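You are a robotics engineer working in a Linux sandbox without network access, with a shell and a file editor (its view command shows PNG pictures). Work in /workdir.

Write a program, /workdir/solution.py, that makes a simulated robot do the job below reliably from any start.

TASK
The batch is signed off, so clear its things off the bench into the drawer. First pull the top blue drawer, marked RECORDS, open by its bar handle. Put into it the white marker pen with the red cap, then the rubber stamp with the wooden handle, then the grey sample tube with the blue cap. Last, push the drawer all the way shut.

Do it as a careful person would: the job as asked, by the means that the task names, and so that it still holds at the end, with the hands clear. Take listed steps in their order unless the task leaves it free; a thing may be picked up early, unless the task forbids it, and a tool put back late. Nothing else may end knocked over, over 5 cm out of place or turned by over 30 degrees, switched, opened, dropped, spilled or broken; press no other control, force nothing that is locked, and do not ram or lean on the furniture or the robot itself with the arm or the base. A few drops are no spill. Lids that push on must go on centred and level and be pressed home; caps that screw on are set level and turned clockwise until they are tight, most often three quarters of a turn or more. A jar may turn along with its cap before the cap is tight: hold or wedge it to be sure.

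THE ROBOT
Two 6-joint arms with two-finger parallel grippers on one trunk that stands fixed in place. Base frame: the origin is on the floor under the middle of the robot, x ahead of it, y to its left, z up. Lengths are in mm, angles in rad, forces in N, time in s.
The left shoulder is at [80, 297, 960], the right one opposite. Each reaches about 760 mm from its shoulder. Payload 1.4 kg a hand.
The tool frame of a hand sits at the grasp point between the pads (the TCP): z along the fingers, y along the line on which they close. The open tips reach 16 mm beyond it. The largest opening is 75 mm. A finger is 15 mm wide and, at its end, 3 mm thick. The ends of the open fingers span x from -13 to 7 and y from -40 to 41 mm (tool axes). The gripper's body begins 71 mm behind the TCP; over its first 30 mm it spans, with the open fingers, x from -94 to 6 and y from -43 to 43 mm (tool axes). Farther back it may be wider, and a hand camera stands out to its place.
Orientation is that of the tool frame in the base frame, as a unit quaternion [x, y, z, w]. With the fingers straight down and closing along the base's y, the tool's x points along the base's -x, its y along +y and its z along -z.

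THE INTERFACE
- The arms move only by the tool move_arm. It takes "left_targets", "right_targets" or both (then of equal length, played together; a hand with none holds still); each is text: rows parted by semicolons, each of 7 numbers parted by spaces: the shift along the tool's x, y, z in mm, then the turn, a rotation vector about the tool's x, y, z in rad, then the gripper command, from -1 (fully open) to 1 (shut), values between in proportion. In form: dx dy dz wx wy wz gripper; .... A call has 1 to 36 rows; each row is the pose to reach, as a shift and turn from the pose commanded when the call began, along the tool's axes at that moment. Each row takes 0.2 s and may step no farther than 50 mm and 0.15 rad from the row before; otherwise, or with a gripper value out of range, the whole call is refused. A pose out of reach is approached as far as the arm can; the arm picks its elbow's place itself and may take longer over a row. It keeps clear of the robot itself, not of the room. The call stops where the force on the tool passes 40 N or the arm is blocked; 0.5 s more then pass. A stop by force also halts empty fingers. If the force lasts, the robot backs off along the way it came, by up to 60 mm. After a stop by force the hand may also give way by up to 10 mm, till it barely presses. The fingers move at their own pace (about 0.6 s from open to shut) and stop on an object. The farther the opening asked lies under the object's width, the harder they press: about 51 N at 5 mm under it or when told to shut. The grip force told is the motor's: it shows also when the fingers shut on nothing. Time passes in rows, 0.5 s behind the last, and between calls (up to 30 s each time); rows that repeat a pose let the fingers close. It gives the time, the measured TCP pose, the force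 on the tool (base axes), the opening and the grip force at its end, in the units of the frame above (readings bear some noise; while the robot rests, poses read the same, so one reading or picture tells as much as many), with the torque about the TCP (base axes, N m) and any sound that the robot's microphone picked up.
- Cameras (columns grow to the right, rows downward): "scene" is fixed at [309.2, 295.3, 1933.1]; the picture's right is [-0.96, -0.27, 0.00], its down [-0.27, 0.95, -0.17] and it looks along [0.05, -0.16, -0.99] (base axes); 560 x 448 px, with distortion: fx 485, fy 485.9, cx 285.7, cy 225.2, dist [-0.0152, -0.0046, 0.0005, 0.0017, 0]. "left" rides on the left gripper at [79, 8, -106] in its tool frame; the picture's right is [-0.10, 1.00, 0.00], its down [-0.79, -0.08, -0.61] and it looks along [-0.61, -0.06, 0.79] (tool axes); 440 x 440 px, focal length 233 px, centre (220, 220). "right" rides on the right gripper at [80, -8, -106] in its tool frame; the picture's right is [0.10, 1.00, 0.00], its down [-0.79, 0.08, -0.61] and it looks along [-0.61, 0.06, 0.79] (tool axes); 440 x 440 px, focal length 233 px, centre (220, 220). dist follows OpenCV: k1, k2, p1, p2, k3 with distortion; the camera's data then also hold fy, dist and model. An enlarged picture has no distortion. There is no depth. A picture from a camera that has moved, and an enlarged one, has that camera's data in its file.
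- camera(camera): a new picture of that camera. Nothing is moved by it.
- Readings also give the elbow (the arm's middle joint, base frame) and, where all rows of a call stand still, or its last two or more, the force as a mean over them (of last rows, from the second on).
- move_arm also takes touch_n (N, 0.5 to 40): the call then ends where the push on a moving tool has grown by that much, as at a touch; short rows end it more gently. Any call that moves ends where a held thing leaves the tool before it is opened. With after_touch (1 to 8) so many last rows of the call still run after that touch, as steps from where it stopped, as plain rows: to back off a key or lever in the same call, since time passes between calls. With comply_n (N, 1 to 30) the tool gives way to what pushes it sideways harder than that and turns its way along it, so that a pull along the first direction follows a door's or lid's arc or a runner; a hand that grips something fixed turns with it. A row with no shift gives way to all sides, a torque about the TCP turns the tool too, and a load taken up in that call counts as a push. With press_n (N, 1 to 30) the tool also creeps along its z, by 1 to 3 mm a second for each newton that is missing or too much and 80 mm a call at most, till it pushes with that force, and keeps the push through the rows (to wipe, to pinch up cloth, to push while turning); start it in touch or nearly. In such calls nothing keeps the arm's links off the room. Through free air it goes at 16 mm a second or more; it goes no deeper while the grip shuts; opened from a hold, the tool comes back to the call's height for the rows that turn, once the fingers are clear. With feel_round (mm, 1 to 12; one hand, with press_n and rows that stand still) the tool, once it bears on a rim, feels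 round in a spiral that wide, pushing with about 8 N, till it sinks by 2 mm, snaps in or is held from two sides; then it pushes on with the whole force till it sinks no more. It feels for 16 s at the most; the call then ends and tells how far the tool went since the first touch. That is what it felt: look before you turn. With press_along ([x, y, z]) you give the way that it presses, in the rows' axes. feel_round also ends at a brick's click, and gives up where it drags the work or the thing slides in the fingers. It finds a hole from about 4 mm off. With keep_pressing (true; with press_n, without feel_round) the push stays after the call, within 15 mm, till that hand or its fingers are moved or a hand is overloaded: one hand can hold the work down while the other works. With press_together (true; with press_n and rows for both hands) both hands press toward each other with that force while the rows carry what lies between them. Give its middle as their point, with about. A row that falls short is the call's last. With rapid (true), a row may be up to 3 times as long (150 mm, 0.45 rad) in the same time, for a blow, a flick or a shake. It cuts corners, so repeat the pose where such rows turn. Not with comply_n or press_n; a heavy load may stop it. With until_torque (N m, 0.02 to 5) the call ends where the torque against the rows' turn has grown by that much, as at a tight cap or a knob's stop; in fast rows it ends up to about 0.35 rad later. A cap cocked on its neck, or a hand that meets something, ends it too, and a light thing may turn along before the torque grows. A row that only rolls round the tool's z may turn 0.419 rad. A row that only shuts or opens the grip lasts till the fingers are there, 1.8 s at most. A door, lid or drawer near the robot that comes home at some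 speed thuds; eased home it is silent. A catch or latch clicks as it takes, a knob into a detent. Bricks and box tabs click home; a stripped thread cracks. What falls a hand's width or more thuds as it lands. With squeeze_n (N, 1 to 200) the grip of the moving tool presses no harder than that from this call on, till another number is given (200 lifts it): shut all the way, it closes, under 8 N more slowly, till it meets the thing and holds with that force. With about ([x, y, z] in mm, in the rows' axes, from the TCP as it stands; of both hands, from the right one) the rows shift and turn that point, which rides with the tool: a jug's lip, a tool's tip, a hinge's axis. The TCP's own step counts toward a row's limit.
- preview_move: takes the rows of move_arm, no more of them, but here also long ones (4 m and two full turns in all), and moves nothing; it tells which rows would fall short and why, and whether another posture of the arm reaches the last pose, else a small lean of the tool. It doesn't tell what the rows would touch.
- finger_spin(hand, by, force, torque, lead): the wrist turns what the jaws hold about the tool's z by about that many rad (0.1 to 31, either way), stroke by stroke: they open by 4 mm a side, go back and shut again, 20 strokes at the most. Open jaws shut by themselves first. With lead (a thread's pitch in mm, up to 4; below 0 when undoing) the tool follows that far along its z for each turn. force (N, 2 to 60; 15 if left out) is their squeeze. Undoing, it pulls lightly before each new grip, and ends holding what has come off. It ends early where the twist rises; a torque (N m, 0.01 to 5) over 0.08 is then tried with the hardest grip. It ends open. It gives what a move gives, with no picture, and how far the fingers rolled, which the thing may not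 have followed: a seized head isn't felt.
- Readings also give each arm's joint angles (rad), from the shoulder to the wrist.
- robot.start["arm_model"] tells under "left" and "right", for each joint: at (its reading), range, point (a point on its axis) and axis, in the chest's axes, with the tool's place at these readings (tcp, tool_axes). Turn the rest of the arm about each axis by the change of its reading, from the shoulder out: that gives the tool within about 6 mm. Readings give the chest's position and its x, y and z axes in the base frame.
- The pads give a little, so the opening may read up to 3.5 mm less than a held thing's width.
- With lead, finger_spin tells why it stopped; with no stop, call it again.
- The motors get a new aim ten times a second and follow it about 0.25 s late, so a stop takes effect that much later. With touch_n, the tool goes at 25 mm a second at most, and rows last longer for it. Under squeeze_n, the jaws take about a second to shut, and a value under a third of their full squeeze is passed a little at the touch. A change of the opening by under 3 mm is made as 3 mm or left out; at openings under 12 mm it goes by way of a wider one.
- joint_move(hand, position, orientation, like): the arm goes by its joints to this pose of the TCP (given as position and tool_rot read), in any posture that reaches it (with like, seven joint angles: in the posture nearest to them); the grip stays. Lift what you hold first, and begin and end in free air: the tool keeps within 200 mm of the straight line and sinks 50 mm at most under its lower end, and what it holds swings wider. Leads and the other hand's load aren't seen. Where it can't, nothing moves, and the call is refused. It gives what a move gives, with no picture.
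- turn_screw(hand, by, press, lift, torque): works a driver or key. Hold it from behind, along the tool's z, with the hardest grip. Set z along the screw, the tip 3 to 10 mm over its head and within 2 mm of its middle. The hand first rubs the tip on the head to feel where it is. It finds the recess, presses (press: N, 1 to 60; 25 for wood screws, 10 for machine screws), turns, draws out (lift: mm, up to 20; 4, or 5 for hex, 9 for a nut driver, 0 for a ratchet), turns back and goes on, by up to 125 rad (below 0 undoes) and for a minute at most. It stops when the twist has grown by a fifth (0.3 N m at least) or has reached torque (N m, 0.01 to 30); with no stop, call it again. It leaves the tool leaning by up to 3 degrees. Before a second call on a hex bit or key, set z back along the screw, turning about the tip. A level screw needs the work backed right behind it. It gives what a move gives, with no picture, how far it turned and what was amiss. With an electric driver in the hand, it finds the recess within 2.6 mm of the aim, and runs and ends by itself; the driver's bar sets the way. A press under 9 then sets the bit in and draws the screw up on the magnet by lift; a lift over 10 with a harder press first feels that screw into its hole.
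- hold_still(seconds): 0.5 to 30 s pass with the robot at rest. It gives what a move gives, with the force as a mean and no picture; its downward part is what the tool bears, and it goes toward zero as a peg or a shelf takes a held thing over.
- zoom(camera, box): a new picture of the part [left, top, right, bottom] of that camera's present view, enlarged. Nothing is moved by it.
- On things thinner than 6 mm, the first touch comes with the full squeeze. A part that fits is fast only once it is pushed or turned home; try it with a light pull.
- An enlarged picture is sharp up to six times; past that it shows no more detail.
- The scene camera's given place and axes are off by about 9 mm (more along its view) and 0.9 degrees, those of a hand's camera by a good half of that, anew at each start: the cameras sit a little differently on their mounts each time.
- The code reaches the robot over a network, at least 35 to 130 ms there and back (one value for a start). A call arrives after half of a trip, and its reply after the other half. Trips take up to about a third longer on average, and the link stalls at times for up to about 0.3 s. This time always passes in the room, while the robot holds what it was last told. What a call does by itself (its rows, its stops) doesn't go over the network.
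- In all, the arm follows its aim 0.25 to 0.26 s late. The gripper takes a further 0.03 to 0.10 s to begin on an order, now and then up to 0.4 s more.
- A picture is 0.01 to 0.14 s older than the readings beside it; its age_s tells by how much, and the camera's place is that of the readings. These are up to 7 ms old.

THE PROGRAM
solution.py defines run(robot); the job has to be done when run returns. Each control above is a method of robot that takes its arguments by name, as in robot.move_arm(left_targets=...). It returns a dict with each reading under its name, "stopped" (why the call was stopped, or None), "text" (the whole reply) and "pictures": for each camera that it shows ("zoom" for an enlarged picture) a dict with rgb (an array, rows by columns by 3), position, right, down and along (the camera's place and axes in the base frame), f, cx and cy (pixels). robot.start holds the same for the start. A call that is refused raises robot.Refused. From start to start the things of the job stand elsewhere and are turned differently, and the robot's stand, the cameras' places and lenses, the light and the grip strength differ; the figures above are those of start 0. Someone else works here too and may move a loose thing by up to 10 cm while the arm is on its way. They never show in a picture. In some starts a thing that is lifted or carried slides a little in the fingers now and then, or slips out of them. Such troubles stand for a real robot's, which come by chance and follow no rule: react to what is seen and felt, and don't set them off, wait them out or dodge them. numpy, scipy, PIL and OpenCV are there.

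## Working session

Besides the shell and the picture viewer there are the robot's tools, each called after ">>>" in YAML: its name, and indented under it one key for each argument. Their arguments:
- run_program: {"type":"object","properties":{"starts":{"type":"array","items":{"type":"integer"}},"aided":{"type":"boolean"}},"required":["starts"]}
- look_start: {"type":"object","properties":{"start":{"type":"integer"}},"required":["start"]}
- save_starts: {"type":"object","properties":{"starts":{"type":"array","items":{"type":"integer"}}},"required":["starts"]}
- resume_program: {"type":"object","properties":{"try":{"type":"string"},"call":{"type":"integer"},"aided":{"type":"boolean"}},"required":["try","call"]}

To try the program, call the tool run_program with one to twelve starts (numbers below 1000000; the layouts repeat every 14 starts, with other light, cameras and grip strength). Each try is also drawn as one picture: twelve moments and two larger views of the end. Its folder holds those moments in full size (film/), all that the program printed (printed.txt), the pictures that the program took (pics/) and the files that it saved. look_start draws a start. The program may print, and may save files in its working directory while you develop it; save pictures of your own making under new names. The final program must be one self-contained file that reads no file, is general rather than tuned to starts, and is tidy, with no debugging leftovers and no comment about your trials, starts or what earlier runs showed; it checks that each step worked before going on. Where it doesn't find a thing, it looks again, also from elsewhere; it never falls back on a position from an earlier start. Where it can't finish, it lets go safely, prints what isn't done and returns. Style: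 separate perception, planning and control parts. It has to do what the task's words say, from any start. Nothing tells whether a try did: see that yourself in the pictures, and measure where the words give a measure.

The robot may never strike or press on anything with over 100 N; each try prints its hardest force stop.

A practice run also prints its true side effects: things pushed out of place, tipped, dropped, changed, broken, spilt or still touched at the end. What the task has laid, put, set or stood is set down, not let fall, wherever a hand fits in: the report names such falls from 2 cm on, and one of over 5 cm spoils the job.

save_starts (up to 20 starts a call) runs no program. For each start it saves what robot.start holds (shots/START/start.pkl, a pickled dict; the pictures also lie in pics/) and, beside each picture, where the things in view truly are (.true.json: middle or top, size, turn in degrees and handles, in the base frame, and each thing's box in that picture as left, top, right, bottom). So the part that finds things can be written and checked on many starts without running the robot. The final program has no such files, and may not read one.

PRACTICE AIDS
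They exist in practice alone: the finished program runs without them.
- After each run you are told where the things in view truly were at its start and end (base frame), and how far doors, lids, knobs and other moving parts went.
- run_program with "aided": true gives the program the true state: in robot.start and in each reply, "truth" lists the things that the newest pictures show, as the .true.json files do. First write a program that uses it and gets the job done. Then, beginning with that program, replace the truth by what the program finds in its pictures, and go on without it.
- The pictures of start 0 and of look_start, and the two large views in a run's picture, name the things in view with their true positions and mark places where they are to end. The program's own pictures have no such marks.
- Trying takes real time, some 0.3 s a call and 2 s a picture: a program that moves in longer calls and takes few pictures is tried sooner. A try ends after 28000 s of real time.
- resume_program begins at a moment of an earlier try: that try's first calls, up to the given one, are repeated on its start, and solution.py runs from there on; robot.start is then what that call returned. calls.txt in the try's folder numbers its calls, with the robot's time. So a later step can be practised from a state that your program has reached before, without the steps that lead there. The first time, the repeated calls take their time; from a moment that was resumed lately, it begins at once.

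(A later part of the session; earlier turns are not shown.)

>>> run_program:
  starts: [0]

```text
start 0: the program ran to its end; ended at 6 s after 8 calls; force stops 0; side effects: none; picture: runs/011_start0/film.png
truly, at the start (base frame, mm): top right drawer middle [761.0, 188.0, 702.0], slid to 0.0 (shut 0.0, open 400.0); marker pen middle [375.0, 483.0, 859.0], turned 170.0 degrees; rubber stamp middle [497.0, 252.0, 889.0], turned -69.0 degrees; short tool tube middle [564.0, 431.0, 897.0], turned -168.0 degrees; tube cap middle [564.0, 431.0, 940.0], turned -168.0 degrees; pulse key middle [616.0, 510.0, 909.0], slid to -0.0 (shut 0.0, open 4.0)
truly, at the end (base frame, mm): top right drawer middle [761.0, 188.0, 702.0], slid to 0.0 (shut 0.0, open 400.0); marker pen middle [375.0, 483.0, 859.0], turned 170.0 degrees; rubber stamp middle [497.0, 252.0, 889.0], turned -69.0 degrees; short tool tube middle [564.0, 431.0, 897.0], turned -168.0 degrees; start key middle [793.0, 93.0, 1050.0], slid to -0.0 (shut 0.0, open 4.0); main switch middle [798.0, 84.0, 950.0], turned to 90.0 degrees (shut 0.0, open 90.0)
truly, parts that move: top right drawer slides from 0 (shut) to 400 (open) mm: 0 at the start, 0 to 0 on the way, 0 at the end; pulse key slides from 0 (shut) to 4 (open) mm: -0 at the start, -0 to -0 on the way, -0 at the end; start key slides from 0 (shut) to 4 (open) mm: -0 at the start, -0 to -0 on the way, -0 at the end; main switch turns from 0 (shut) to 90 (open) degrees: 90 at the start, 90 to 90 on the way, 90 at the end
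  r = f(self, *a, **k); return r
  File "solution.py", line 1416, in find_drawer
    fit = find_bars(hand.picture(), frame, 300)
                    ~~~~~~~~~~~~^^
  File "solution.py", line 1198, in picture
    return self.camera.picture(self.reading["pictures"][self.side], self.posture, self.gap)
                                                                    ^^^^^^^^^^^^
  File "solution.py", line 1182, in posture
    return np.array(self.reading[self.side + "_joint angles"])[[0, 1, 3, 4, 5, 6]]
                    ~~~~~~~~~~~~^^^^^^^^^^^^^^^^^^^^^^^^^^^^^
KeyError: 'left_joint angles'
```

```bash
cd /workdir && ls && wc -l dev/parts/*.py dev/debug.py && cat dev/build.sh
```

```text
dev
pics
runs
shots
solution.py
start0
v
  331 dev/parts/10_models.py
  445 dev/parts/20_perception.py
  380 dev/parts/30_planning.py
  123 dev/parts/40_control.py
  403 dev/parts/50_job.py
   84 dev/debug.py
 1766 total
#!/bin/bash
# dev/build.sh [final]
cd /workdir; cat dev/parts/[1-5]*.py > solution.py
[ "$1" = final ] || cat dev/debug.py >> solution.py
python3 -c "exec(open('solution.py').read())" && wc -l solution.py
```

```bash
cd /workdir && cat dev/parts/10_models.py
```

```text
"""Clear a marker pen, a rubber stamp and a sample tube off a bench into its top drawer.

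The file has five parts: models, perception, planning, control and the job itself.
Lengths are in mm and angles in rad; a pose is a 4 x 4 matrix, and most functions
take stacks of poses or postures as well as single ones.
"""
from copy import copy
from dataclasses import dataclass, field, replace
from functools import cached_property, partial
from typing import Callable

import cv2
import numpy as np
from numpy.linalg import inv, norm
from scipy.ndimage import uniform_filter1d
from scipy.optimize import approx_fprime, least_squares
from scipy.sparse.csgraph import dijkstra
from scipy.spatial.distance import cdist
from scipy.spatial.transform import Rotation

# ======================================================================================
# Models: geometry, the arms, the furniture and the three things
# ======================================================================================

X, Y, Z = 0, 1, 2
DEG = np.pi / 180


def identity(shape):
    return np.zeros(shape + (4, 4)) + np.eye(4)


def shift(x=0.0, y=0.0, z=0.0):
    pose = identity(np.broadcast(x, y, z).shape)
    pose[..., 0, 3], pose[..., 1, 3], pose[..., 2, 3] = x, y, z
    return pose


def turn(axis, angle):
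    i, j = (axis + 1) % 3, (axis + 2) % 3
    pose = identity(np.shape(angle))
    pose[..., i, i] = pose[..., j, j] = np.cos(angle)
    pose[..., j, i] = np.sin(angle)
    pose[..., i, j] = -np.sin(angle)
    return pose


def apply(pose, points):
    return points @ np.swapaxes(pose[..., :3, :3], -1, -2) + pose[..., None, :3, 3]


def place(pose):
    return pose[..., :3, 3]


def unit(vector):
    return vector / norm(vector, axis=-1, keepdims=True)


def rotation_vector(pose):
    return Rotation.from_matrix(pose[..., :3, :3]).as_rotvec()


def nudged(pose, offset, rotation):
    """The pose shifted, and turned about its own origin, along the outer frame's axes."""
    result = shift(*offset) @ pose
    result[:3, :3] = Rotation.from_rotvec(rotation).as_matrix() @ pose[:3, :3]
    return result


def combinations(*values):
    return [grid.ravel() for grid in np.meshgrid(*values, indexing="ij")]


def balls_along(start, end, radius, count):
    return np.c_[np.linspace(start, end, count), np.full(count, radius)]


def moved_balls(pose, balls):
    centres = apply(pose, balls[:, :3])
    return np.concatenate([centres, np.broadcast_to(balls[:, 3:], centres.shape[:-1] + (1,))], -1)


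POINTING_DOWN = turn(Y, np.pi)
WIDEST_GAP = 75.0
TIP_REACH = 16.0
JOINT_LOW = np.array([-2.583, -1.536, 0.48, -1.536, 0.035, -2.059])  # the elbow is kept bent
JOINT_HIGH = np.array([3.019, 2.059, 3.054, 1.536, 3.107, 2.059])
# Sections through a finger, from tip to root: tool z, least and greatest tool x, thickness.
FINGER_SECTIONS = ((16, -12, 5, 3), (0, -26, 5, 7), (-17, -39, 5, 12), (-34, -53, 5, 17), (-62, -92, 5, 25))


def finger_corners(gap, side):
    return np.array([(x, side * (gap / 2 + y), z) for z, low, high, thick in FINGER_SECTIONS
                     for x in (low, high) for y in (0, thick)])


def finger_balls(gap):
    rows = []
    for count, (z, low, high, thick) in zip((2, 3, 3, 3, 4), FINGER_SECTIONS):
        r = max(thick / 2, 3)
        for y in (-(gap + thick) / 2, (gap + thick) / 2):
            rows.append(balls_along((low + r, y, min(z, 13)), (high - r, y, min(z, 13)), r, count))
    return np.concatenate(rows)


class ArmModel:
    """Kinematics and shape of one arm. Postures are motor readings; `errors` holds what the hand camera
    has shown about how the true arm differs from them: six joint offsets and a shift of the foot."""

    UPPER_ARM, FOREARM, WRIST, HAND = 264.0, (245.0, 0.0, 60.0), 74.0, (44.0, 0.0, 166.3)

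    def __init__(self, side, mount):
        self.side, self.sign = side, 1 if side == "left" else -1
        self.mount = mount  # the hand camera in the tool frame
        self.foot = np.array([60.0, 300.0 * self.sign, 960.0])
        self.errors = np.zeros(9)
        rail = [balls_along((x, -31, -79), (x, 31, -79), 15, 3) for x in (-9, -32, -56, -79)]
        motor = balls_along((-44, 0, -115), (-44, 0, -175), 32, 3)
        stalk = balls_along((0, 4 * self.sign, -124), (70, 8 * self.sign, -124), 8, 5)
        self.hand_balls = np.concatenate(rail + [motor, stalk, [(99, 8 * self.sign, -121, 22)]])

    def links(self, posture, errors=None):
        errors = self.errors if errors is None else errors
        q = np.moveaxis(posture + errors[:6], -1, 0)
        base = shift(*(self.foot + errors[6:])) @ turn(Z, -self.sign * q[0])
        upper = base @ shift(20) @ turn(Y, q[1])
        fore = upper @ shift(z=self.UPPER_ARM) @ turn(Y, q[2] - np.pi / 2)
        wrist = fore @ shift(*self.FOREARM) @ turn(Y, q[3])
        roll = wrist @ shift(self.WRIST) @ turn(Z, self.sign * (q[4] - np.pi / 2)) @ turn(X, -self.sign * q[5])
        return upper, fore, wrist, roll @ (turn(Y, np.pi / 2) @ shift(*self.HAND))

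    def tool(self, posture, errors=None):
        return self.links(posture, errors)[-1]

    def solve(self, tool):
        """The posture that gives a tool pose; NaN where it is too far away."""
        centre = place(tool @ shift(*-np.array(self.HAND))) - self.foot - self.errors[6:]
        heading = np.arctan2(centre[..., 1], centre[..., 0])
        m = turn(Z, -heading) @ tool @ turn(Y, -np.pi / 2)
        pitch = np.arctan2(-m[..., 2, 0], m[..., 0, 0])
        yaw = np.arcsin(np.clip(m[..., 1, 0], -1, 1))
        roll = np.arctan2(-m[..., 1, 2], m[..., 1, 1])
        out = norm(centre[..., :2], axis=-1) - 20 - self.WRIST * np.cos(pitch)
        up = centre[..., 2] + self.WRIST * np.sin(pitch)
        a, b = self.UPPER_ARM, norm(self.FOREARM)
        cosine = (out ** 2 + up ** 2 - a * a - b * b) / (2 * a * b)
        bend = np.arccos(np.where(abs(cosine) < 1, cosine, np.nan))
        shoulder = np.arctan2(out, up) - np.arctan2(b * np.sin(bend), a + b * np.cos(bend))
        elbow = bend + np.arctan2(self.FOREARM[2], self.FOREARM[0])
        return np.stack([-self.sign * heading, shoulder, elbow, pitch - shoulder - elbow + np.pi / 2,
                         np.pi / 2 + self.sign * yaw, -self.sign * roll], -1) - self.errors[:6]

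    def body_balls(self, posture):
        """Balls that cover the upper arm, the forearm with the wrist, and the hand; and the tool pose."""
        upper, fore, wrist, tool = self.links(posture)
        fore_balls = np.r_[[(0, 0, 0, 46)], balls_along((30, 0, 50), (245, 0, 60), 40, 5)]
        wrist_balls = np.array([(30, 0, 15, 42), (74, 0, 60, 42)], float)
        return (moved_balls(upper, balls_along((0, 0, 90), (0, 0, 210), 32, 3)),
                np.concatenate([moved_balls(fore, fore_balls), moved_balls(wrist, wrist_balls)], -2),
                moved_balls(tool, self.hand_balls), tool)


def joint_room(posture):
    """How far a posture is from the nearest joint limit; negative if it cannot be taken."""
    return np.nan_to_num(np.minimum(posture - JOINT_LOW, JOINT_HIGH - posture), nan=-1.0).min(-1)


# Boxes are (x from, x to, y from, y to, z from, z to). The robot's own are in the base frame.
ROBOT_BOXES = np.array([(-65, 175, -415, 415, 860, 893), (-70, 110, -70, 70, 0, 860),
                        (-65, -5, -30, 30, 893, 1420), (-150, 130, -150, 150, 1420, 1750)], float)

# The bench frame lies on the floor under the middle of the shut drawer's bar, which is in line
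# with the bench's front edge: x runs into the bench and y along it to the left.
BENCH_TOP, BENCH_RIGHT_END, FREE_DEPTH = 850.0, -380.0, 300.0
BAR_HEIGHTS, BAR_HALF_LENGTH, BAR_THICKNESS = (742.0, 621.0), 107.0, 12.0
DRAWER_FLOOR, DRAWER_HALF_WIDTH, FRONT_FACE, FRONT_BACK = 677.0, 260.0, 36.0, 58.0
WORKTOP = (0, 750, BENCH_RIGHT_END, 2000, 818, BENCH_TOP)
CABINETS = (FRONT_FACE, 750, BENCH_RIGHT_END, 2000, 0, 818)
LOWER_BARS = (-8, 40, -115, 115, 0, 630)
DOOR_HANDLES = (-8, 40, 600, 1000, 0, 818)
INSTRUMENTS = (FREE_DEPTH, 750, -55, 2000, BENCH_TOP, 1010)
BACK_ROW = (480, 750, -55, 2000, BENCH_TOP, 1400)
CONTROL_BOX = (128, 750, -385, -50, BENCH_TOP, 1200)
SIDE_TABLE = (-20, 750, -1300, BENCH_RIGHT_END, 0, 1200)
FURNITURE = (WORKTOP, CABINETS, LOWER_BARS, DOOR_HANDLES, INSTRUMENTS, BACK_ROW, CONTROL_BOX, SIDE_TABLE)
OVER_THE_THINGS = (-20, FREE_DEPTH, BENCH_RIGHT_END, 2000, BENCH_TOP, 948)
UNEXPLORED_BENCH = ((-20, 750, -3000, 3000, 0, 948), (128, 750, -3000, 3000, 0, 1200))


def lathe(*profile):
    """Points round the z axis for (z, radius) pairs."""
    angle = np.arange(24) * 15 * DEG
    return np.concatenate([np.c_[r * np.cos(angle), r * np.sin(angle), np.full(24, z)] for z, r in profile])


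def bevelled_block(half_x, half_y, low, high, bevel):
    half = np.array([half_x, half_y, (high - low) / 2]) - bevel
    corner = half + bevel * unit(np.array(combinations(*[[0.0, 1.0]] * 3)).T[1:])
    return np.concatenate([corner * s for s in np.array(combinations(*[[-1, 1]] * 3)).T]) + (0, 0, (low + high) / 2)


@dataclass(frozen=True, eq=False)
class Kind:
    """The shape of a thing, in a frame whose z is its long axis."""
    name: str
    colour: str
    parts: tuple          # convex point sets that together make its coloured portion
    rims: tuple           # rings where the colour ends on its surface
    balls: np.ndarray     # cover for keeping clear of it
    rests: tuple          # its poses on a level surface at height 0
    standing_grip: tuple  # height and width where it is taken when it stands
    lying_grip: tuple     # the middle, half length and width of the stretch where it is taken when it lies


ON_ITS_SIDE = turn(Y, np.pi / 2)
MARKER = Kind(
    "marker pen", "red",
    (lathe((18, 9.5), (64.5, 9.5), (67.5, 7.4)), lathe((-67.5, 7.6), (-66.5, 8.3), (-61.5, 8.3))),
    (lathe((18, 9.3)), lathe((-61.5, 8.3))),
    balls_along((0, 0, -58), (0, 0, 58), 10, 9),
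    (shift(z=8.8) @ ON_ITS_SIDE,), (), (0, 48, 17))
STAMP = Kind(
    "rubber stamp", "wood",
    (bevelled_block(31, 16, 4.5, 18.5, 4), lathe((18.5, 8.5), (36.5, 6.6)),
     lathe((36.5, 6.6), (54.4, 13.4), (59.5, 15.1), (67.8, 14.5), (72, 11.8), (78, 0.5))),
    (bevelled_block(31, 16, 15, 18.5, 1),),
    np.r_[balls_along((-18, 0, 8), (18, 0, 8), 18, 3), [(0, 0, 36, 10), (0, 0, 63, 15.5)]],
    (np.eye(4), shift(z=16) @ ON_ITS_SIDE @ turn(Z, np.pi / 2), shift(z=31) @ turn(Y, 107 * DEG)),
    (63, 30), (60, 0, 30))
TUBE = Kind(
    "sample tube", "blue",
    (lathe((83, 16.4), (96.5, 16.4), (97, 15.9)),),
    (lathe((83, 14)),),
    balls_along((0, 0, 12), (0, 0, 85), 17, 5),
    (np.eye(4), shift(z=14) @ turn(Y, 88.5 * DEG)),
    (89, 32.5), (52, 12, 28))
KINDS = (MARKER, STAMP, TUBE)


def stands(pose):
    return pose[2, 2] > 0.8


def heading_of(pose):
    """The turn about the vertical that brings a rest pose to this pose."""
    direction = pose[:3, X] if stands(pose) else pose[:3, Z]
    return np.arctan2(direction[1], direction[0])


def rest_of(kind, pose):
    level = turn(Z, -heading_of(pose)) @ pose
    return max(kind.rests, key=lambda rest: 3 * rest[2, 2] * level[2, 2] + 3 * rest[0, 2] * level[0, 2]
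               + abs(rest[2, 0] * level[2, 0]) + abs(rest[2, 1] * level[2, 1]))


def middle_of(kind, pose):
    return apply(pose, kind.balls[:, :3]).mean(-2)


def drawer_boxes(opening):
    """The drawer's floor, its bar, its front and its sides."""
    back, side = FRONT_BACK - opening, DRAWER_HALF_WIDTH
    return ((back, 60, -side, side, 650, DRAWER_FLOOR),
            (-7 - opening, FRONT_FACE - opening, -114, 114, BAR_HEIGHTS[0] - 7, BAR_HEIGHTS[0] + 7),
            (FRONT_FACE - opening, back, -290, 290, 650, 782),
            (back, 60, side, side + 20, 650, 775), (back, 60, -side - 20, -side, 650, 775))


class World:
    """What is known of the room: the bench frame, how far the drawer is out and where the things are."""

    def __init__(self):
        self.bench = None
        self.drawer_found = False
        self.opening = 0.0
        self.things = {}
        self.anchors = {}  # where each thing was first seen since it last moved
        self.handled = set()  # the things that may have fallen over

    def put(self, kind, pose, anchored=False):
        self.things[kind] = pose
        if not anchored:
            self.anchors[kind] = pose

    def forget(self, kind):
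        self.things.pop(kind, None)
        self.anchors.pop(kind, None)

    def without(self, *kinds):
        world = copy(self)
        world.things = {kind: pose for kind, pose in self.things.items() if kind not in kinds}
        return world

    def beneath(self, kind, pose):
        """Where a thing comes to rest if it sinks straight down from a pose."""
        level = BENCH_TOP if self.local(middle_of(kind, pose))[0] > -5 else DRAWER_FLOOR
        return shift(*place(pose)[:2], level) @ turn(Z, heading_of(pose)) @ rest_of(kind, pose)

    def local(self, points):
        return apply(inv(self.bench), np.reshape(points, (-1, 3))).reshape(np.shape(points))

    def furniture(self):
        return FURNITURE + drawer_boxes(self.opening) if self.drawer_found else UNEXPLORED_BENCH

    def supports(self, pose):
        """The furniture that a thing at this pose rests on."""
        return (WORKTOP, CABINETS) if pose[2, 3] > BENCH_TOP - 50 else drawer_boxes(self.opening)[:1]

    def bench_inset(self, points):
        """How far points lie within the free part of the bench, seen from above."""
        x, y, _ = np.moveaxis(self.local(points), -1, 0)
        inset = np.minimum(x, FREE_DEPTH + 30 - x)
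        if not self.drawer_found:
            return inset
        return np.minimum.reduce([inset, y - BENCH_RIGHT_END, np.maximum(y - CONTROL_BOX[3], CONTROL_BOX[0] - x)])

    def drawer_inset(self, points):
        x, y, _ = np.moveaxis(self.local(points), -1, 0)
        return np.minimum.reduce([x - FRONT_BACK + self.opening, 120 - x, DRAWER_HALF_WIDTH - abs(y)])

    def inset(self, points):
        return np.maximum(self.bench_inset(points), self.drawer_inset(points))

    def in_drawer(self, kind):
        return kind in self.things and self.things[kind][2, 3] < BENCH_TOP - 50

    def thing_balls(self, kinds):
        return np.concatenate([np.zeros((0, 4))] + [moved_balls(self.things[k], k.balls) for k in kinds])
```

```bash
cd /workdir && cat dev/parts/40_control.py dev/debug.py
```

```text
# ======================================================================================
# Control: one arm with its gripper and camera
# ======================================================================================

PLAY = np.array([4, 12, 12, 10, 6, 3]) / 1000  # how far each joint trails its command
BRISK, STEADY, SLOW = 36.0, 20.0, 7.0          # mm a row
ROW_TURN, CALL_TURN, CALL_ROWS = 0.115, 1.4, 36
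TOUCH_LAG = 11.0
NO_ERRORS = np.zeros(9)


class Hand:
    """Drives one arm by postures. The command leads each joint by its play, so that the joint arrives."""

    def __init__(self, robot, side):
        self.robot, self.side = robot, side
        self.reading = robot.start
        self.arm = ArmModel(side, np.eye(4))
        self.arm.mount = inv(self.tool) @ Picture.from_reply(robot.start["pictures"][side]).pose
        self.camera = HandCamera(self.arm)
        self.goal = self.command = self.posture
        self.grip = -1.0

    @property
    def posture(self):
        return np.array(self.reading[self.side + "_joint angles"])[[0, 1, 3, 4, 5, 6]]

    @property
    def tool(self):
        return self.arm.tool(self.posture)

    @property
    def gap(self):
        return self.reading[self.side + "_finger_gap"]

    def balls(self):
        *body, tool = self.arm.body_balls(self.posture)
        return np.concatenate(body + [moved_balls(tool, finger_balls(self.gap))])

    def picture(self):
        self.reading = self.robot.camera(camera=self.side)
        return self.camera.picture(self.reading["pictures"][self.side], self.posture, self.gap)

    def steps(self, start, end, pace):
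        """Postures from start (left out) to end that are no more than one row apart."""
        tools = self.arm.tool(np.linspace(start, end, 13), NO_ERRORS)
        moves = inv(tools[:-1]) @ tools[1:]
        rows = max(norm(place(moves), axis=1).max() / pace, norm(rotation_vector(moves), axis=1).max() / ROW_TURN)
        return list(np.linspace(start, end, int(12 * rows) + 2)[1:])

    def send(self, commands, **options):
        """Plays commanded postures. False if the robot stopped short; the command is then where the arm is."""
        commands = [step for a, b in zip([self.command] + commands, commands) for step in self.steps(a, b, 48)]
        while commands:
            moves = inv(self.arm.tool(self.command, NO_ERRORS)) @ self.arm.tool(np.array(commands[:CALL_ROWS]), NO_ERRORS)
            rows = np.c_[place(moves), rotation_vector(moves), np.full(len(moves), self.grip)]
            rows = rows[np.maximum.accumulate(norm(rows[:, 3:6], axis=1)) < CALL_TURN]
            text = ";".join(" ".join(f"{value:.5f}" for value in row) for row in rows)
            self.reading = self.robot.move_arm(**{self.side + "_targets": text}, **options)
            if self.reading["stopped"] or any("out of reach" in key for key in self.reading):
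                self.goal = self.command = self.posture
                return False
            self.command, commands = commands[len(rows) - 1], commands[len(rows):]
        return True

    def follow(self, postures, pace, pause=True):
        """Moves through postures, with a pause at each so that no corner is cut."""
        lead, commands = self.command - self.goal, []
        for posture in postures:
            for step in self.steps(self.goal, posture, pace):
                lead = np.clip(lead + 4 * (step - self.goal), -PLAY, PLAY)
                commands.append(step + lead)
                self.goal = step
            commands += commands[-1:] * pause
        return self.send(commands)

    def glide(self, tool, pace=SLOW):
        """Moves the tool along a straight line. False if that is out of reach or the arm was stopped."""
        start = self.arm.tool(self.goal)
        turning = rotation_vector(tool @ inv(start))
        line = [nudged(start, part * (place(tool) - place(start)), part * turning) for part in np.linspace(0, 1, 4)[1:]]
        postures = self.arm.solve(np.array(line))
        return joint_room(postures).min() > 0 and self.follow(postures, pace, pause=False)

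    def settle(self, within=1.5):
        """Works off what friction has left between the goal and the readings."""
        for _ in range(4):
            error = self.goal - self.posture
            if norm(place(self.arm.tool(self.goal)) - place(self.tool)) < within and abs(error).max() < 0.015:
                break
            way = np.sign(error) * (abs(error) * LEVERS > 0.7)
            lead = np.clip(way * (self.command - self.posture), 0.8 * PLAY, 3 * PLAY + 0.01)
            if not self.send([np.where(way, self.goal + way * lead, self.command)]):
                break

    def relax(self):
        """Takes the command back to where the arm is, so that it presses no more."""
        self.goal = self.posture
        self.send([self.goal])

    def lower_onto(self, tool, depth):
        """Goes down through a pose, by `depth` at most, till the hand lags because something bears it."""
        for below in np.arange(0, depth + TOUCH_LAG, 5):
            aim = shift(z=-below) @ tool
            if not self.glide(aim):
                return bool(self.reading["stopped"])
            if self.tool[2, 3] - aim[2, 3] > TOUCH_LAG:
                self.relax()
                return True
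        return False

    def open_to(self, gap):
        self.grip = 1 - 2 * gap / WIDEST_GAP
        self.send([self.command] * 2)

    def shut(self, force):
        self.grip = 1.0
        self.send([self.command] * 3, squeeze_n=force)

    def holds(self, width):
        return self.grip == 1.0 and 0.6 * width < self.gap < width + 7




# ---- DEV HOOKS
import time as _time, traceback as _tb, pickle as _pk
np.set_printoptions(precision=1, suppress=True, linewidth=170)
_LOG = []; _IMS = []; _REC = []; _J = {}
def _log(*a): _LOG.append(' '.join(str(x) for x in a))
def _fmt(a):
    if isinstance(a, Hand): return a.side
    if isinstance(a, Kind): return a.name
    if isinstance(a, Grasp):
        t = _J['job'].world.things.get(a.kind)
        return 'G(%s s%.1f gap%.0f tilt%s)' % (a.kind.name, a.score, a.gap, t is not None and round(np.degrees(np.arccos(np.clip(-(t @ a.hold)[2, 2], -1, 1)))))
    if isinstance(a, np.ndarray): return str(place(a).round()) if a.shape == (4, 4) else 'arr'
    if isinstance(a, tuple): return '(' + ','.join(map(_fmt, a)) + ')'
    if callable(a): return getattr(a, '__name__', 'f')
    if isinstance(a, float): return '%.1f' % a
    return str(a)[:30]
_D = [0]
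def _wrap(cls, name, after=None):
    f = getattr(cls, name)
    def g(self, *a, **k):
        i = len(_LOG); _LOG.append(''); _D[0] += 1; t0 = _time.process_time(); r = 'EXC'
        try:
            r = f(self, *a, **k); return r
        finally:
            _D[0] -= 1
            _LOG[i] = '%s%s(%s)->%s %s [%.1fs]' % (' ' * _D[0], name, ','.join(map(_fmt, a)), _fmt(r), after(self, *a) if after else '', _time.process_time() - t0)
    setattr(cls, name, g)
def _lag(h, *a): return 'lag%s gap%.1f t%.0f' % (place(h.tool) - place(h.arm.tool(h.goal)), h.gap, h.reading['time_s'])
for _n in 'park look_from_above look look_over search survey find_drawer sight_bar come_to_bar grip_bar regain_bar open_drawer shut_drawer choose_move line_up take set_down confirm move_once stow let_go'.split(): _wrap(Job, _n)
_wrap(Job, 'go', lambda j, h, *a: '%s ' % place(h.tool).round() + _lag(h))
for _n in ('slide_drawer', 'push_home'): _wrap(Job, _n, lambda j, h, *a: 'opening %.1f ' % j.measured_opening(h) + _lag(h))
_wrap(Job, 'plan_pull', lambda j, *a: '%s %s %s' % (j.pull.openings[-1], j.pull.tools[0, :3, 2], j.pull.tools[-1, :3, 2]) if j.pull else '')
for _n in ('glide', 'settle', 'lower_onto', 'shut'): _wrap(Hand, _n, _lag)
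_send = Hand.send
def _send2(self, *a, **k):
    r = _send(self, *a, **k)
    if not r: _log(' ' * _D[0] + 'STOP', self.reading['stopped'], [x for x in self.reading if 'reach' in x], self.reading[self.side + '_ft_force'], place(self.tool))
    snd = [l for l in self.reading['text'].split('\n') if 'sound' in l.lower() or 'heard' in l.lower()]
    if snd: _log(' ' * _D[0] + 'SOUND', snd)
    return r
Hand.send = _send2
def _show(P):
    if not _IMS or _IMS[-1][0] is not P:
        im = P.rgb.copy(); im[grown(P.free, 1) & ~P.free] = (200, 200, 0); cv2.putText(im, str(len(_IMS)), (5, 22), 0, .7, (255, 255, 0), 2); _IMS.append((P, im))
    return _IMS[-1][1]
_find = ThingFinder.find
def _find2(self):
    f = _find(self); P = self.picture; im = _show(P)
    if f:
        seen = inv(P.camera(f.errors)) @ f.pose
        for px in self.outlines(seen): cv2.polylines(im, [(cv2.convexHull(px.astype(np.float32)) * 16).astype(np.int32)], True, (0, 255, 0), 1, cv2.LINE_AA, 4)
        _log(' ' * _D[0] + '#%d %s %s h%.0f%s c%.0f e%.1f%s' % (len(_IMS) - 1, self.kind.name, middle_of(self.kind, f.pose).round(), heading_of(f.pose) / DEG, '' if stands(f.pose) or self.kind is MARKER else ' LYING', f.cost, f.errors @ f.errors, '' if f.anchored or not P.doubts else ' NEW'))
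    return f
ThingFinder.find = _find2
_bars = find_bars
def find_bars(P, bench, span):
    f = _bars(P, bench, span); im = _show(P)
    if f:
        for z in BAR_HEIGHTS:
            pts = apply(inv(P.camera(f.errors)) @ f.pose, np.linspace((0, -107, z), (0, 107, z), 12))
            for u in P.pixels(pts[pts[:, 2] > 10]): cv2.circle(im, tuple(int(v) for v in u), 2, (0, 255, 0), -1)
    _log(' ' * _D[0] + '#%d bars' % (len(_IMS) - 1), f and '%s c%.0f e%.1f' % (place(f.pose), f.cost, f.errors @ f.errors))
    return f
_learn = HandCamera.learn
def _learn2(self, fit):
    a = self.arm.tool(self.posture); _learn(self, fit); d = inv(a) @ self.arm.tool(self.posture)
    _LOG[-1] += ' jump%s' % place(d)
HandCamera.learn = _learn2
_init = Job.__init__
def _init2(self, robot): _J['job'] = self; _init(self, robot)
Job.__init__ = _init2
_run = run
def run(robot):
    try: _run(robot)
    except Exception: _log(_tb.format_exc()); print(_tb.format_exc()[-600:])
    for h in _J['job'].hands: _log(h.side, 'errors', h.arm.errors[:6] / DEG, h.arm.errors[6:], 'mount', place(h.arm.mount) - place(h.camera.fingertips.given))
    open('log.txt', 'w').write('\n'.join(_LOG) + '\n')
    ims = [cv2.resize(im[:320] if P.doubts else im, (330, 240) if P.doubts else (240, 240), interpolation=cv2.INTER_AREA) for P, im in _IMS]
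    for k in range(0, len(ims), 36):
        W = np.zeros((240 * ((len(ims[k:k + 36]) + 5) // 6), 330 * 6, 3), np.uint8)
        for i, im in enumerate(ims[k:k + 36]): W[i // 6 * 240:i // 6 * 240 + 240, i % 6 * 330:i % 6 * 330 + im.shape[1]] = im
        cv2.imwrite('views%d.png' % (k // 36), ((W[..., ::-1] / 255.) ** .8 * 255).astype(np.uint8))
```

```bash
cd /workdir && cat dev/parts/50_job.py
```

```text
# ======================================================================================
# The job
# ======================================================================================

BAR_SQUEEZE, THING_SQUEEZE = 40, 25
GOOD_GRASP = 2.0


class Failure(Exception):
    pass


class Job:
    def __init__(self, robot):
        self.robot = robot
        self.world = World()
        self.hands = [Hand(robot, "left"), Hand(robot, "right")]
        self.eye = np.array(robot.start["pictures"]["scene"]["position"])
        self.parked = set()
        self.pull = self.pull_errors = None

    # ---- Moving about

    def other(self, hand):
        return self.hands[hand is self.hands[0]]

    def space(self, hand, target=None):
        return free_space(self.world, hand.arm, self.other(hand).balls(), target)

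    def high_space(self, hand):
        """The obstacles, with the whole layer in which things stand on the bench as one more."""
        space = self.space(hand)
        return replace(space, boxes=space.boxes + (OVER_THE_THINGS,))

    def go(self, hand, posture):
        """Takes the empty hand to a posture, well over the things on the bench if that can be done."""
        self.parked.discard(hand)
        for _ in range(2):
            high, route = replace(self.high_space(hand), gap=hand.gap), None
            if high.clearance(np.array([hand.goal, posture])).min() > 0:
                route = plan_route(high, hand.goal, posture, margins=(TRAVEL_MARGIN,))
            if route is None:
                route = plan_route(replace(self.space(hand), gap=hand.gap), hand.goal, posture)
            if route is not None and hand.follow(route, BRISK if travel(hand.goal, posture) > 250 else STEADY):
                return True
        return False

    def park(self, hand):
        """Folds an arm away from the bench and the drawer, and out of the scene camera's way."""
        if hand not in self.parked:
            x, y = combinations((-250, -100, 60, 220), np.arange(-200, 701, 150))
            work = apply(self.world.bench, np.c_[x, y, np.where(x < 0, DRAWER_FLOOR, BENCH_TOP)][(x > 0) | (y < 260)])
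            if self.go(hand, plan_parking(self.high_space(hand), self.eye, work, hand.posture)):
                self.parked.add(hand)

    def nearest_first(self, point):
        return sorted(self.hands, key=lambda hand: norm(hand.arm.foot - point))

    # ---- Finding the things

    def scene_picture(self):
        return Picture.from_reply(self.robot.camera(camera="scene")["pictures"]["scene"])

    def zoom_on(self, picture, pixel, half=56):
        left, top = np.clip(pixel - half, 0, np.array(picture.rgb.shape[1::-1]) - 2 * half).astype(int).tolist()
        reply = self.robot.zoom(camera="scene", box=[left, top, left + 2 * half, top + 2 * half])
        return Picture.from_reply(reply["pictures"]["zoom"])

    def look_from_above(self, kinds):
        """Looks for things with the scene camera, enlarging each likely patch."""
        picture = self.scene_picture()
        for kind in kinds:
            for pixel in ThingFinder(picture, self.world, kind).likely_pixels()[:3]:
                fit = ThingFinder(self.zoom_on(picture, pixel), self.world, kind).find()
                if fit:
                    self.world.put(kind, fit.pose)
                    break

    def look(self, hand, target):
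        """Takes in all things that the hand camera shows. True if the target is among them."""
        picture, seen = hand.picture(), False
        for kind in [k for k in KINDS[::-1] if k is not target and not self.world.in_drawer(k)] + [target]:
            fit = ThingFinder(picture, self.world, kind).find()
            seen = fit is not None
            if seen:
                hand.camera.learn(fit)
                self.world.put(kind, fit.pose, fit.anchored)
        return seen

    def look_over(self, hand, points, target, near, tries=2):
        """Goes where the hand camera has the points in view and looks for the target."""
        for _ in range(tries):
            views = plan_views(self.high_space(hand), points, (200, 380), (0.45, 1.65), near)
            if any(self.go(hand, view) for view in views) and self.look(hand, target):
                return True
            near = near + RANDOM.normal(0, 0.5, 6)
        return False

    def search(self, kind):
        """Looks for a thing whose place isn't known: from above, with the arms aside, then by hand."""
        self.look_from_above([kind])
        if kind not in self.world.things:
            for hand in self.hands:
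                self.park(hand)
            self.look_from_above([kind])
        spots = [(-self.world.opening / 2 + 25, y, DRAWER_FLOOR) for y in (150, 0, -150)]
        spots += [(x, y, BENCH_TOP) for y in (350, 550, 150, 750, -50, -250) for x in (70, 220) if y > 0 or x < 100]
        for spot in apply(self.world.bench, np.array(spots)):
            if kind in self.world.things:
                return
            hand = self.nearest_first(spot)[0]
            self.park(self.other(hand))
            self.look_over(hand, spot[None], kind, hand.posture, tries=1)
        if kind not in self.world.things:
            raise Failure(f"the {kind.name} is nowhere to be seen")

    def survey(self):
        for _ in range(3):
            self.world.bench = find_bench(self.scene_picture())
            if self.world.bench is not None:
                return self.look_from_above(KINDS)
        raise Failure("the bench's edge cannot be made out")

    # ---- The drawer

    def find_drawer(self):
        """Looks along the front of the bench for the bars, first to the right of the things."""
        world = self.world
        beside = [world.local(place(pose))[1] - 400 for pose in world.things.values()]
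        for along in np.mean(beside or [0]) + np.array([0, -170, 170, 0, -340, 340, -510, 510, -680, 680]):
            frame = world.bench @ shift(0, along)
            front = apply(frame, np.array([(0, -150, 742), (0, 150, 742), (0, 0, 610), (0, 0, 830)]))
            for hand in self.nearest_first(front.mean(0)):
                views = plan_views(self.space(hand), front, (330, 520), (0.3, 1.2), hand.posture,
                                   lambda eyes: world.local(eyes)[:, 0] < -0.9 * (eyes[:, 2] - BAR_HEIGHTS[0]))
                if any(self.go(hand, view) for view in views):
                    fit = find_bars(hand.picture(), frame, 300)
                    if fit:
                        hand.camera.learn(fit)
                        world.bench, world.drawer_found = fit.pose, True
                        return
                    break
        raise Failure("the drawer's bar cannot be found")

    def sight_bar(self, hand):
        fit = find_bars(hand.picture(), self.world.bench, 30)
        if fit:
            hand.camera.learn(fit)
        return fit is not None

    def plan_pull(self, hands):
        pulls = [plan_pull(free_space(self.world, hand.arm, np.zeros((0, 4)))) for hand in hands]
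        self.pull = max(filter(None, pulls), key=lambda pull: pull.score, default=None)
        if self.pull is None:
            raise Failure("no arm can draw the drawer out")
        return self.puller()

    def puller(self):
        return next(hand for hand in self.hands if hand.arm is self.pull.arm)

    def measured_opening(self, hand):
        return -self.world.local(place(hand.tool @ inv(BAR_IN_HAND)))[0]

    def come_to_bar(self, hand, opening, distances):
        """Goes in line with the bar, at the first of the distances that has room."""
        postures, _, clear = replace(self.space(hand), gap=hand.gap).rate(
            (self.world.bench @ self.pull.tool_at(opening) @ shift(z=-np.array(distances)))[:, None])
        return any(self.go(hand, posture) for posture in postures[clear > 0, 0])

    def grip_bar(self, hand, opening):
        """Grips the bar from just in front of it; if that fails, the hand ends there again."""
        tool = self.world.bench @ self.pull.tool_at(opening)
        hand.open_to(BAR_GAP)
        hand.glide(tool @ shift(z=-BAR_BACK_OFF / 2))
        hand.settle()
        if opening == 0:
            self.sight_bar(hand)
        hand.glide(tool)
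        hand.settle(3)
        hand.shut(BAR_SQUEEZE)
        if hand.holds(BAR_THICKNESS):
            return True
        self.leave_bar(hand)
        return False

    def leave_bar(self, hand):
        hand.relax()
        hand.open_to(BAR_GAP)
        hand.glide(hand.tool @ shift(z=-BAR_BACK_OFF))

    def regain_bar(self, hand):
        """Grips the bar of the drawer that stands open, trying farther in if it isn't where it was left."""
        hand.arm.errors = self.pull_errors
        for opening in np.maximum(self.world.opening - np.array([0, 15, -15, 30, 45, 60]), 0):
            if self.come_to_bar(hand, opening, [BAR_BACK_OFF, BAR_BACK_OFF - 10]) and self.grip_bar(hand, opening):
                return
        raise Failure("the drawer's bar cannot be gripped")

    def slide_drawer(self, hand, to, pace):
        """Moves the gripped bar to an opening in short stages. False if the bar is lost or the arm is stopped."""
        start = self.measured_opening(hand)
        for stage in np.array_split(np.linspace(start, to, int(abs(to - start) / 15) + 2)[1:], abs(to - start) // 90 + 1):
            postures = hand.arm.solve(self.world.bench @ np.array([self.pull.tool_at(opening) for opening in stage]))
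            moved = joint_room(postures).min() > 0 and hand.follow(postures, pace, pause=False)
            if not hand.holds(BAR_THICKNESS):
                return False
            self.world.opening = max(self.measured_opening(hand), 0.0)
            if not moved:
                return False
        return True

    def open_drawer(self):
        hand = self.plan_pull(self.hands)
        self.park(self.other(hand))
        for _ in range(4):
            hand.open_to(WIDEST_GAP)
            if self.come_to_bar(hand, 0, [150, 125, 100, 75]) and self.sight_bar(hand):
                self.plan_pull([hand])
                if self.come_to_bar(hand, 0, [70, BAR_BACK_OFF]) and self.sight_bar(hand) and self.grip_bar(hand, 0):
                    break
            else:
                self.find_drawer()
        else:
            raise Failure("the drawer's bar cannot be gripped")
        self.pull_errors = hand.arm.errors
        self.shut_reading = self.measured_opening(hand)
        for attempt in range(3):
            if attempt:
                self.regain_bar(hand)
            self.slide_drawer(hand, self.pull.openings[-1], STEADY)
            self.leave_bar(hand)
            if self.world.opening > self.pull.openings[-1] - 45:
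                break
        hand.open_to(WIDEST_GAP)
        if self.world.opening < LEAST_OPENING - 20:
            raise Failure("the drawer does not come out")

    def shut_drawer(self):
        hand = self.puller()
        self.park(self.other(hand))
        for _ in range(3):
            self.regain_bar(hand)
            shut = self.slide_drawer(hand, 30, 2 * SLOW) and self.push_home(hand)
            self.leave_bar(hand)
            if shut:
                self.world.opening = 0.0
                hand.open_to(WIDEST_GAP)
                return self.park(hand)
        raise Failure("the drawer does not go all the way in")

    def push_home(self, hand):
        """Eases the drawer in till it stands still under a growing push. True if that is where it was shut."""
        for beyond in (10, 18, 26, 34):
            before = self.measured_opening(hand)
            pushed = hand.glide(self.world.bench @ self.pull.tool_at(self.shut_reading - beyond), SLOW / 2)
            if not pushed or before - self.measured_opening(hand) < 2.5 and before < self.shut_reading + 8:
                break
        return hand.holds(BAR_THICKNESS) and self.measured_opening(hand) < self.shut_reading + 8

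    # ---- The things

    def choose_move(self, hand, kind):
        """The next grasp on the way to having a thing in the drawer, and how to land what is grasped.
        A thing that can only be taken awkwardly goes by way of the bench, and one in the way is set aside."""
        world = self.world
        direct = plan_transfer(self.space(hand, kind), world, kind, plan_landing_in_drawer)
        if direct and direct.score > GOOD_GRASP:
            return direct, plan_landing_in_drawer
        best = direct or plan_transfer(self.space(hand, kind), world, kind, plan_landing_on_bench)
        for neighbour in [k for k in world.things if k is not kind and not world.in_drawer(k)]:
            cleared = world.without(neighbour)
            freed = plan_grasps(free_space(cleared, hand.arm, self.other(hand).balls(), kind), cleared, kind)
            if freed and (best is None or freed[0].score > best.score + 2.5):
                aside = plan_transfer(self.space(hand, neighbour), world, neighbour, plan_landing_on_bench)
                if aside and (best is None or aside.score > GOOD_GRASP):
                    return aside, plan_landing_on_bench
        return best, plan_landing_in_drawer if direct else plan_landing_on_bench

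    def line_up(self, hand, grasp):
        """Brings the open fingers just short of the grasp. True if the thing then still is where it was."""
        kind, pose = grasp.kind, self.world.things[grasp.kind]
        if not self.go(hand, hand.arm.solve(pose @ grasp.hold @ shift(z=-BACK_OFF))):
            return False
        if not (self.look(hand, kind) and same_place(kind, self.world.things[kind], pose, 15)):
            return False
        tool = self.world.things[kind] @ grasp.hold
        space = replace(self.space(hand, kind), gap=grasp.gap).touching(*self.world.supports(pose))
        if space.clearance(hand.arm.solve(taking_poses(tool)[1:])).min() < 3:
            return False
        hand.open_to(grasp.gap)
        if not hand.glide(tool @ shift(z=-BACK_OFF / 2)):
            return False
        hand.settle()
        return not self.look(hand, kind) or same_place(kind, self.world.things[kind], pose, 15)

    def take(self, hand, grasp):
        """Closes the fingers on the thing and lifts it. True if it is in the hand."""
        kind, pose = grasp.kind, self.world.things[grasp.kind]
        tool = pose @ grasp.hold
        self.world.handled.add(kind)
        if stands(pose) or kind.standing_grip:
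            hand.glide(tool)
            hand.settle(2)
        else:
            hand.glide(shift(z=6) @ tool)
            hand.lower_onto(tool, 12)
        hand.shut(THING_SQUEEZE)
        if hand.holds(grasp.width):
            hand.glide(lifted(tool)) or hand.glide(shift(z=LIFT / 2) @ tool)
        return hand.holds(grasp.width)

    def set_down(self, hand, grasp, plan_landing):
        """Carries the held thing to a landing and lowers it till it rests. True if it is there."""
        kind, world = grasp.kind, self.world
        for planner in (plan_landing, plan_landing, plan_landing_on_bench):
            landing = planner(self.space(hand, kind), world, grasp)
            if landing is None:
                continue
            above, tool, _ = leaving_poses(landing[0] @ inv(grasp.held))
            space = replace(self.space(hand, kind), gap=hand.gap, touchable_balls=np.zeros((0, 4)))
            route = plan_route(space.holding(kind, grasp.held), hand.goal, hand.arm.solve(above),
                               carrying_leeway(world, kind, grasp.held, world.things[kind]))
            landed = (route is not None and hand.follow(route, STEADY) and hand.glide(shift(z=15) @ tool)
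                      and hand.lower_onto(tool, 30))
            if not hand.holds(grasp.width):
                return False
            if landed:
                world.put(kind, shift(*(place(hand.tool) - place(tool)) * (1, 1, 0)) @ landing[0])
                return True
        raise Failure(f"there is no way to set the {kind.name} down")

    def back_off(self, hand, gap):
        hand.open_to(gap)
        hand.glide(hand.arm.tool(hand.goal) @ shift(z=-BACK_OFF))
        hand.open_to(WIDEST_GAP)

    def confirm(self, hand, kind):
        """Looks at a thing where it should be. If it isn't there, its place is no longer known."""
        expected = apply(self.world.things[kind], kind.balls[:, :3])
        if not self.look_over(hand, expected, kind, hand.posture):
            self.world.forget(kind)
        return kind in self.world.things

    def move_once(self, kind):
        """One go at moving a thing, or at making way for it."""
        for hand in self.nearest_first(place(self.world.things[kind])):
            grasps = plan_grasps(self.space(hand, kind), self.world.without(*set(KINDS) - {kind}), kind)
            if grasps:
                break
        else:
            hand = self.nearest_first(place(self.world.things[kind]))[0]
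        self.park(self.other(hand))
        if not self.confirm(hand, kind) or self.world.in_drawer(kind):
            return
        for _ in range(3):
            grasp, plan_landing = self.choose_move(hand, kind)
            if grasp is None:
                return
            if self.line_up(hand, grasp):
                break
            hand.glide(hand.arm.tool(hand.goal) @ shift(z=-BACK_OFF / 2))
            hand.open_to(WIDEST_GAP)
        else:
            return
        placed = self.take(hand, grasp) and self.set_down(hand, grasp, plan_landing)
        if not placed:
            self.world.put(grasp.kind, self.world.beneath(grasp.kind, hand.tool @ grasp.held))
        self.back_off(hand, grasp.gap)
        if not (placed and self.look(hand, grasp.kind)):
            self.confirm(hand, grasp.kind)

    def stow(self, kind):
        for _ in range(10):
            if kind not in self.world.things:
                self.search(kind)
            if self.world.in_drawer(kind):
                return
            self.look_from_above(k for k in KINDS if not self.world.in_drawer(k))
            self.move_once(kind)
        raise Failure(f"the {kind.name} cannot be brought into the drawer")

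    def let_go(self):
        """Frees both hands: a held thing is first lowered till it rests."""
        for hand in self.hands:
            if hand.grip == 1.0:
                if hand.gap > BAR_THICKNESS + 2:
                    hand.lower_onto(hand.tool, 300)
                self.back_off(hand, BAR_GAP + 10)


def run(robot):
    job = Job(robot)
    steps = [("find the drawer", lambda: (job.survey(), job.find_drawer())), ("open the drawer", job.open_drawer)]
    steps += [(f"put the {kind.name} into the drawer", partial(job.stow, kind)) for kind in KINDS]
    steps += [("shut the drawer", job.shut_drawer)]
    for index, (_, step) in enumerate(steps):
        try:
            step()
        except (Failure, robot.Refused) as reason:
            job.let_go()
            print(f"Stopped, as {reason}. Not done: " + "; ".join(name for name, _ in steps[index:]) + ".")
            return
    print("The marker pen, the rubber stamp and the sample tube are in the drawer, and it is shut.")
```

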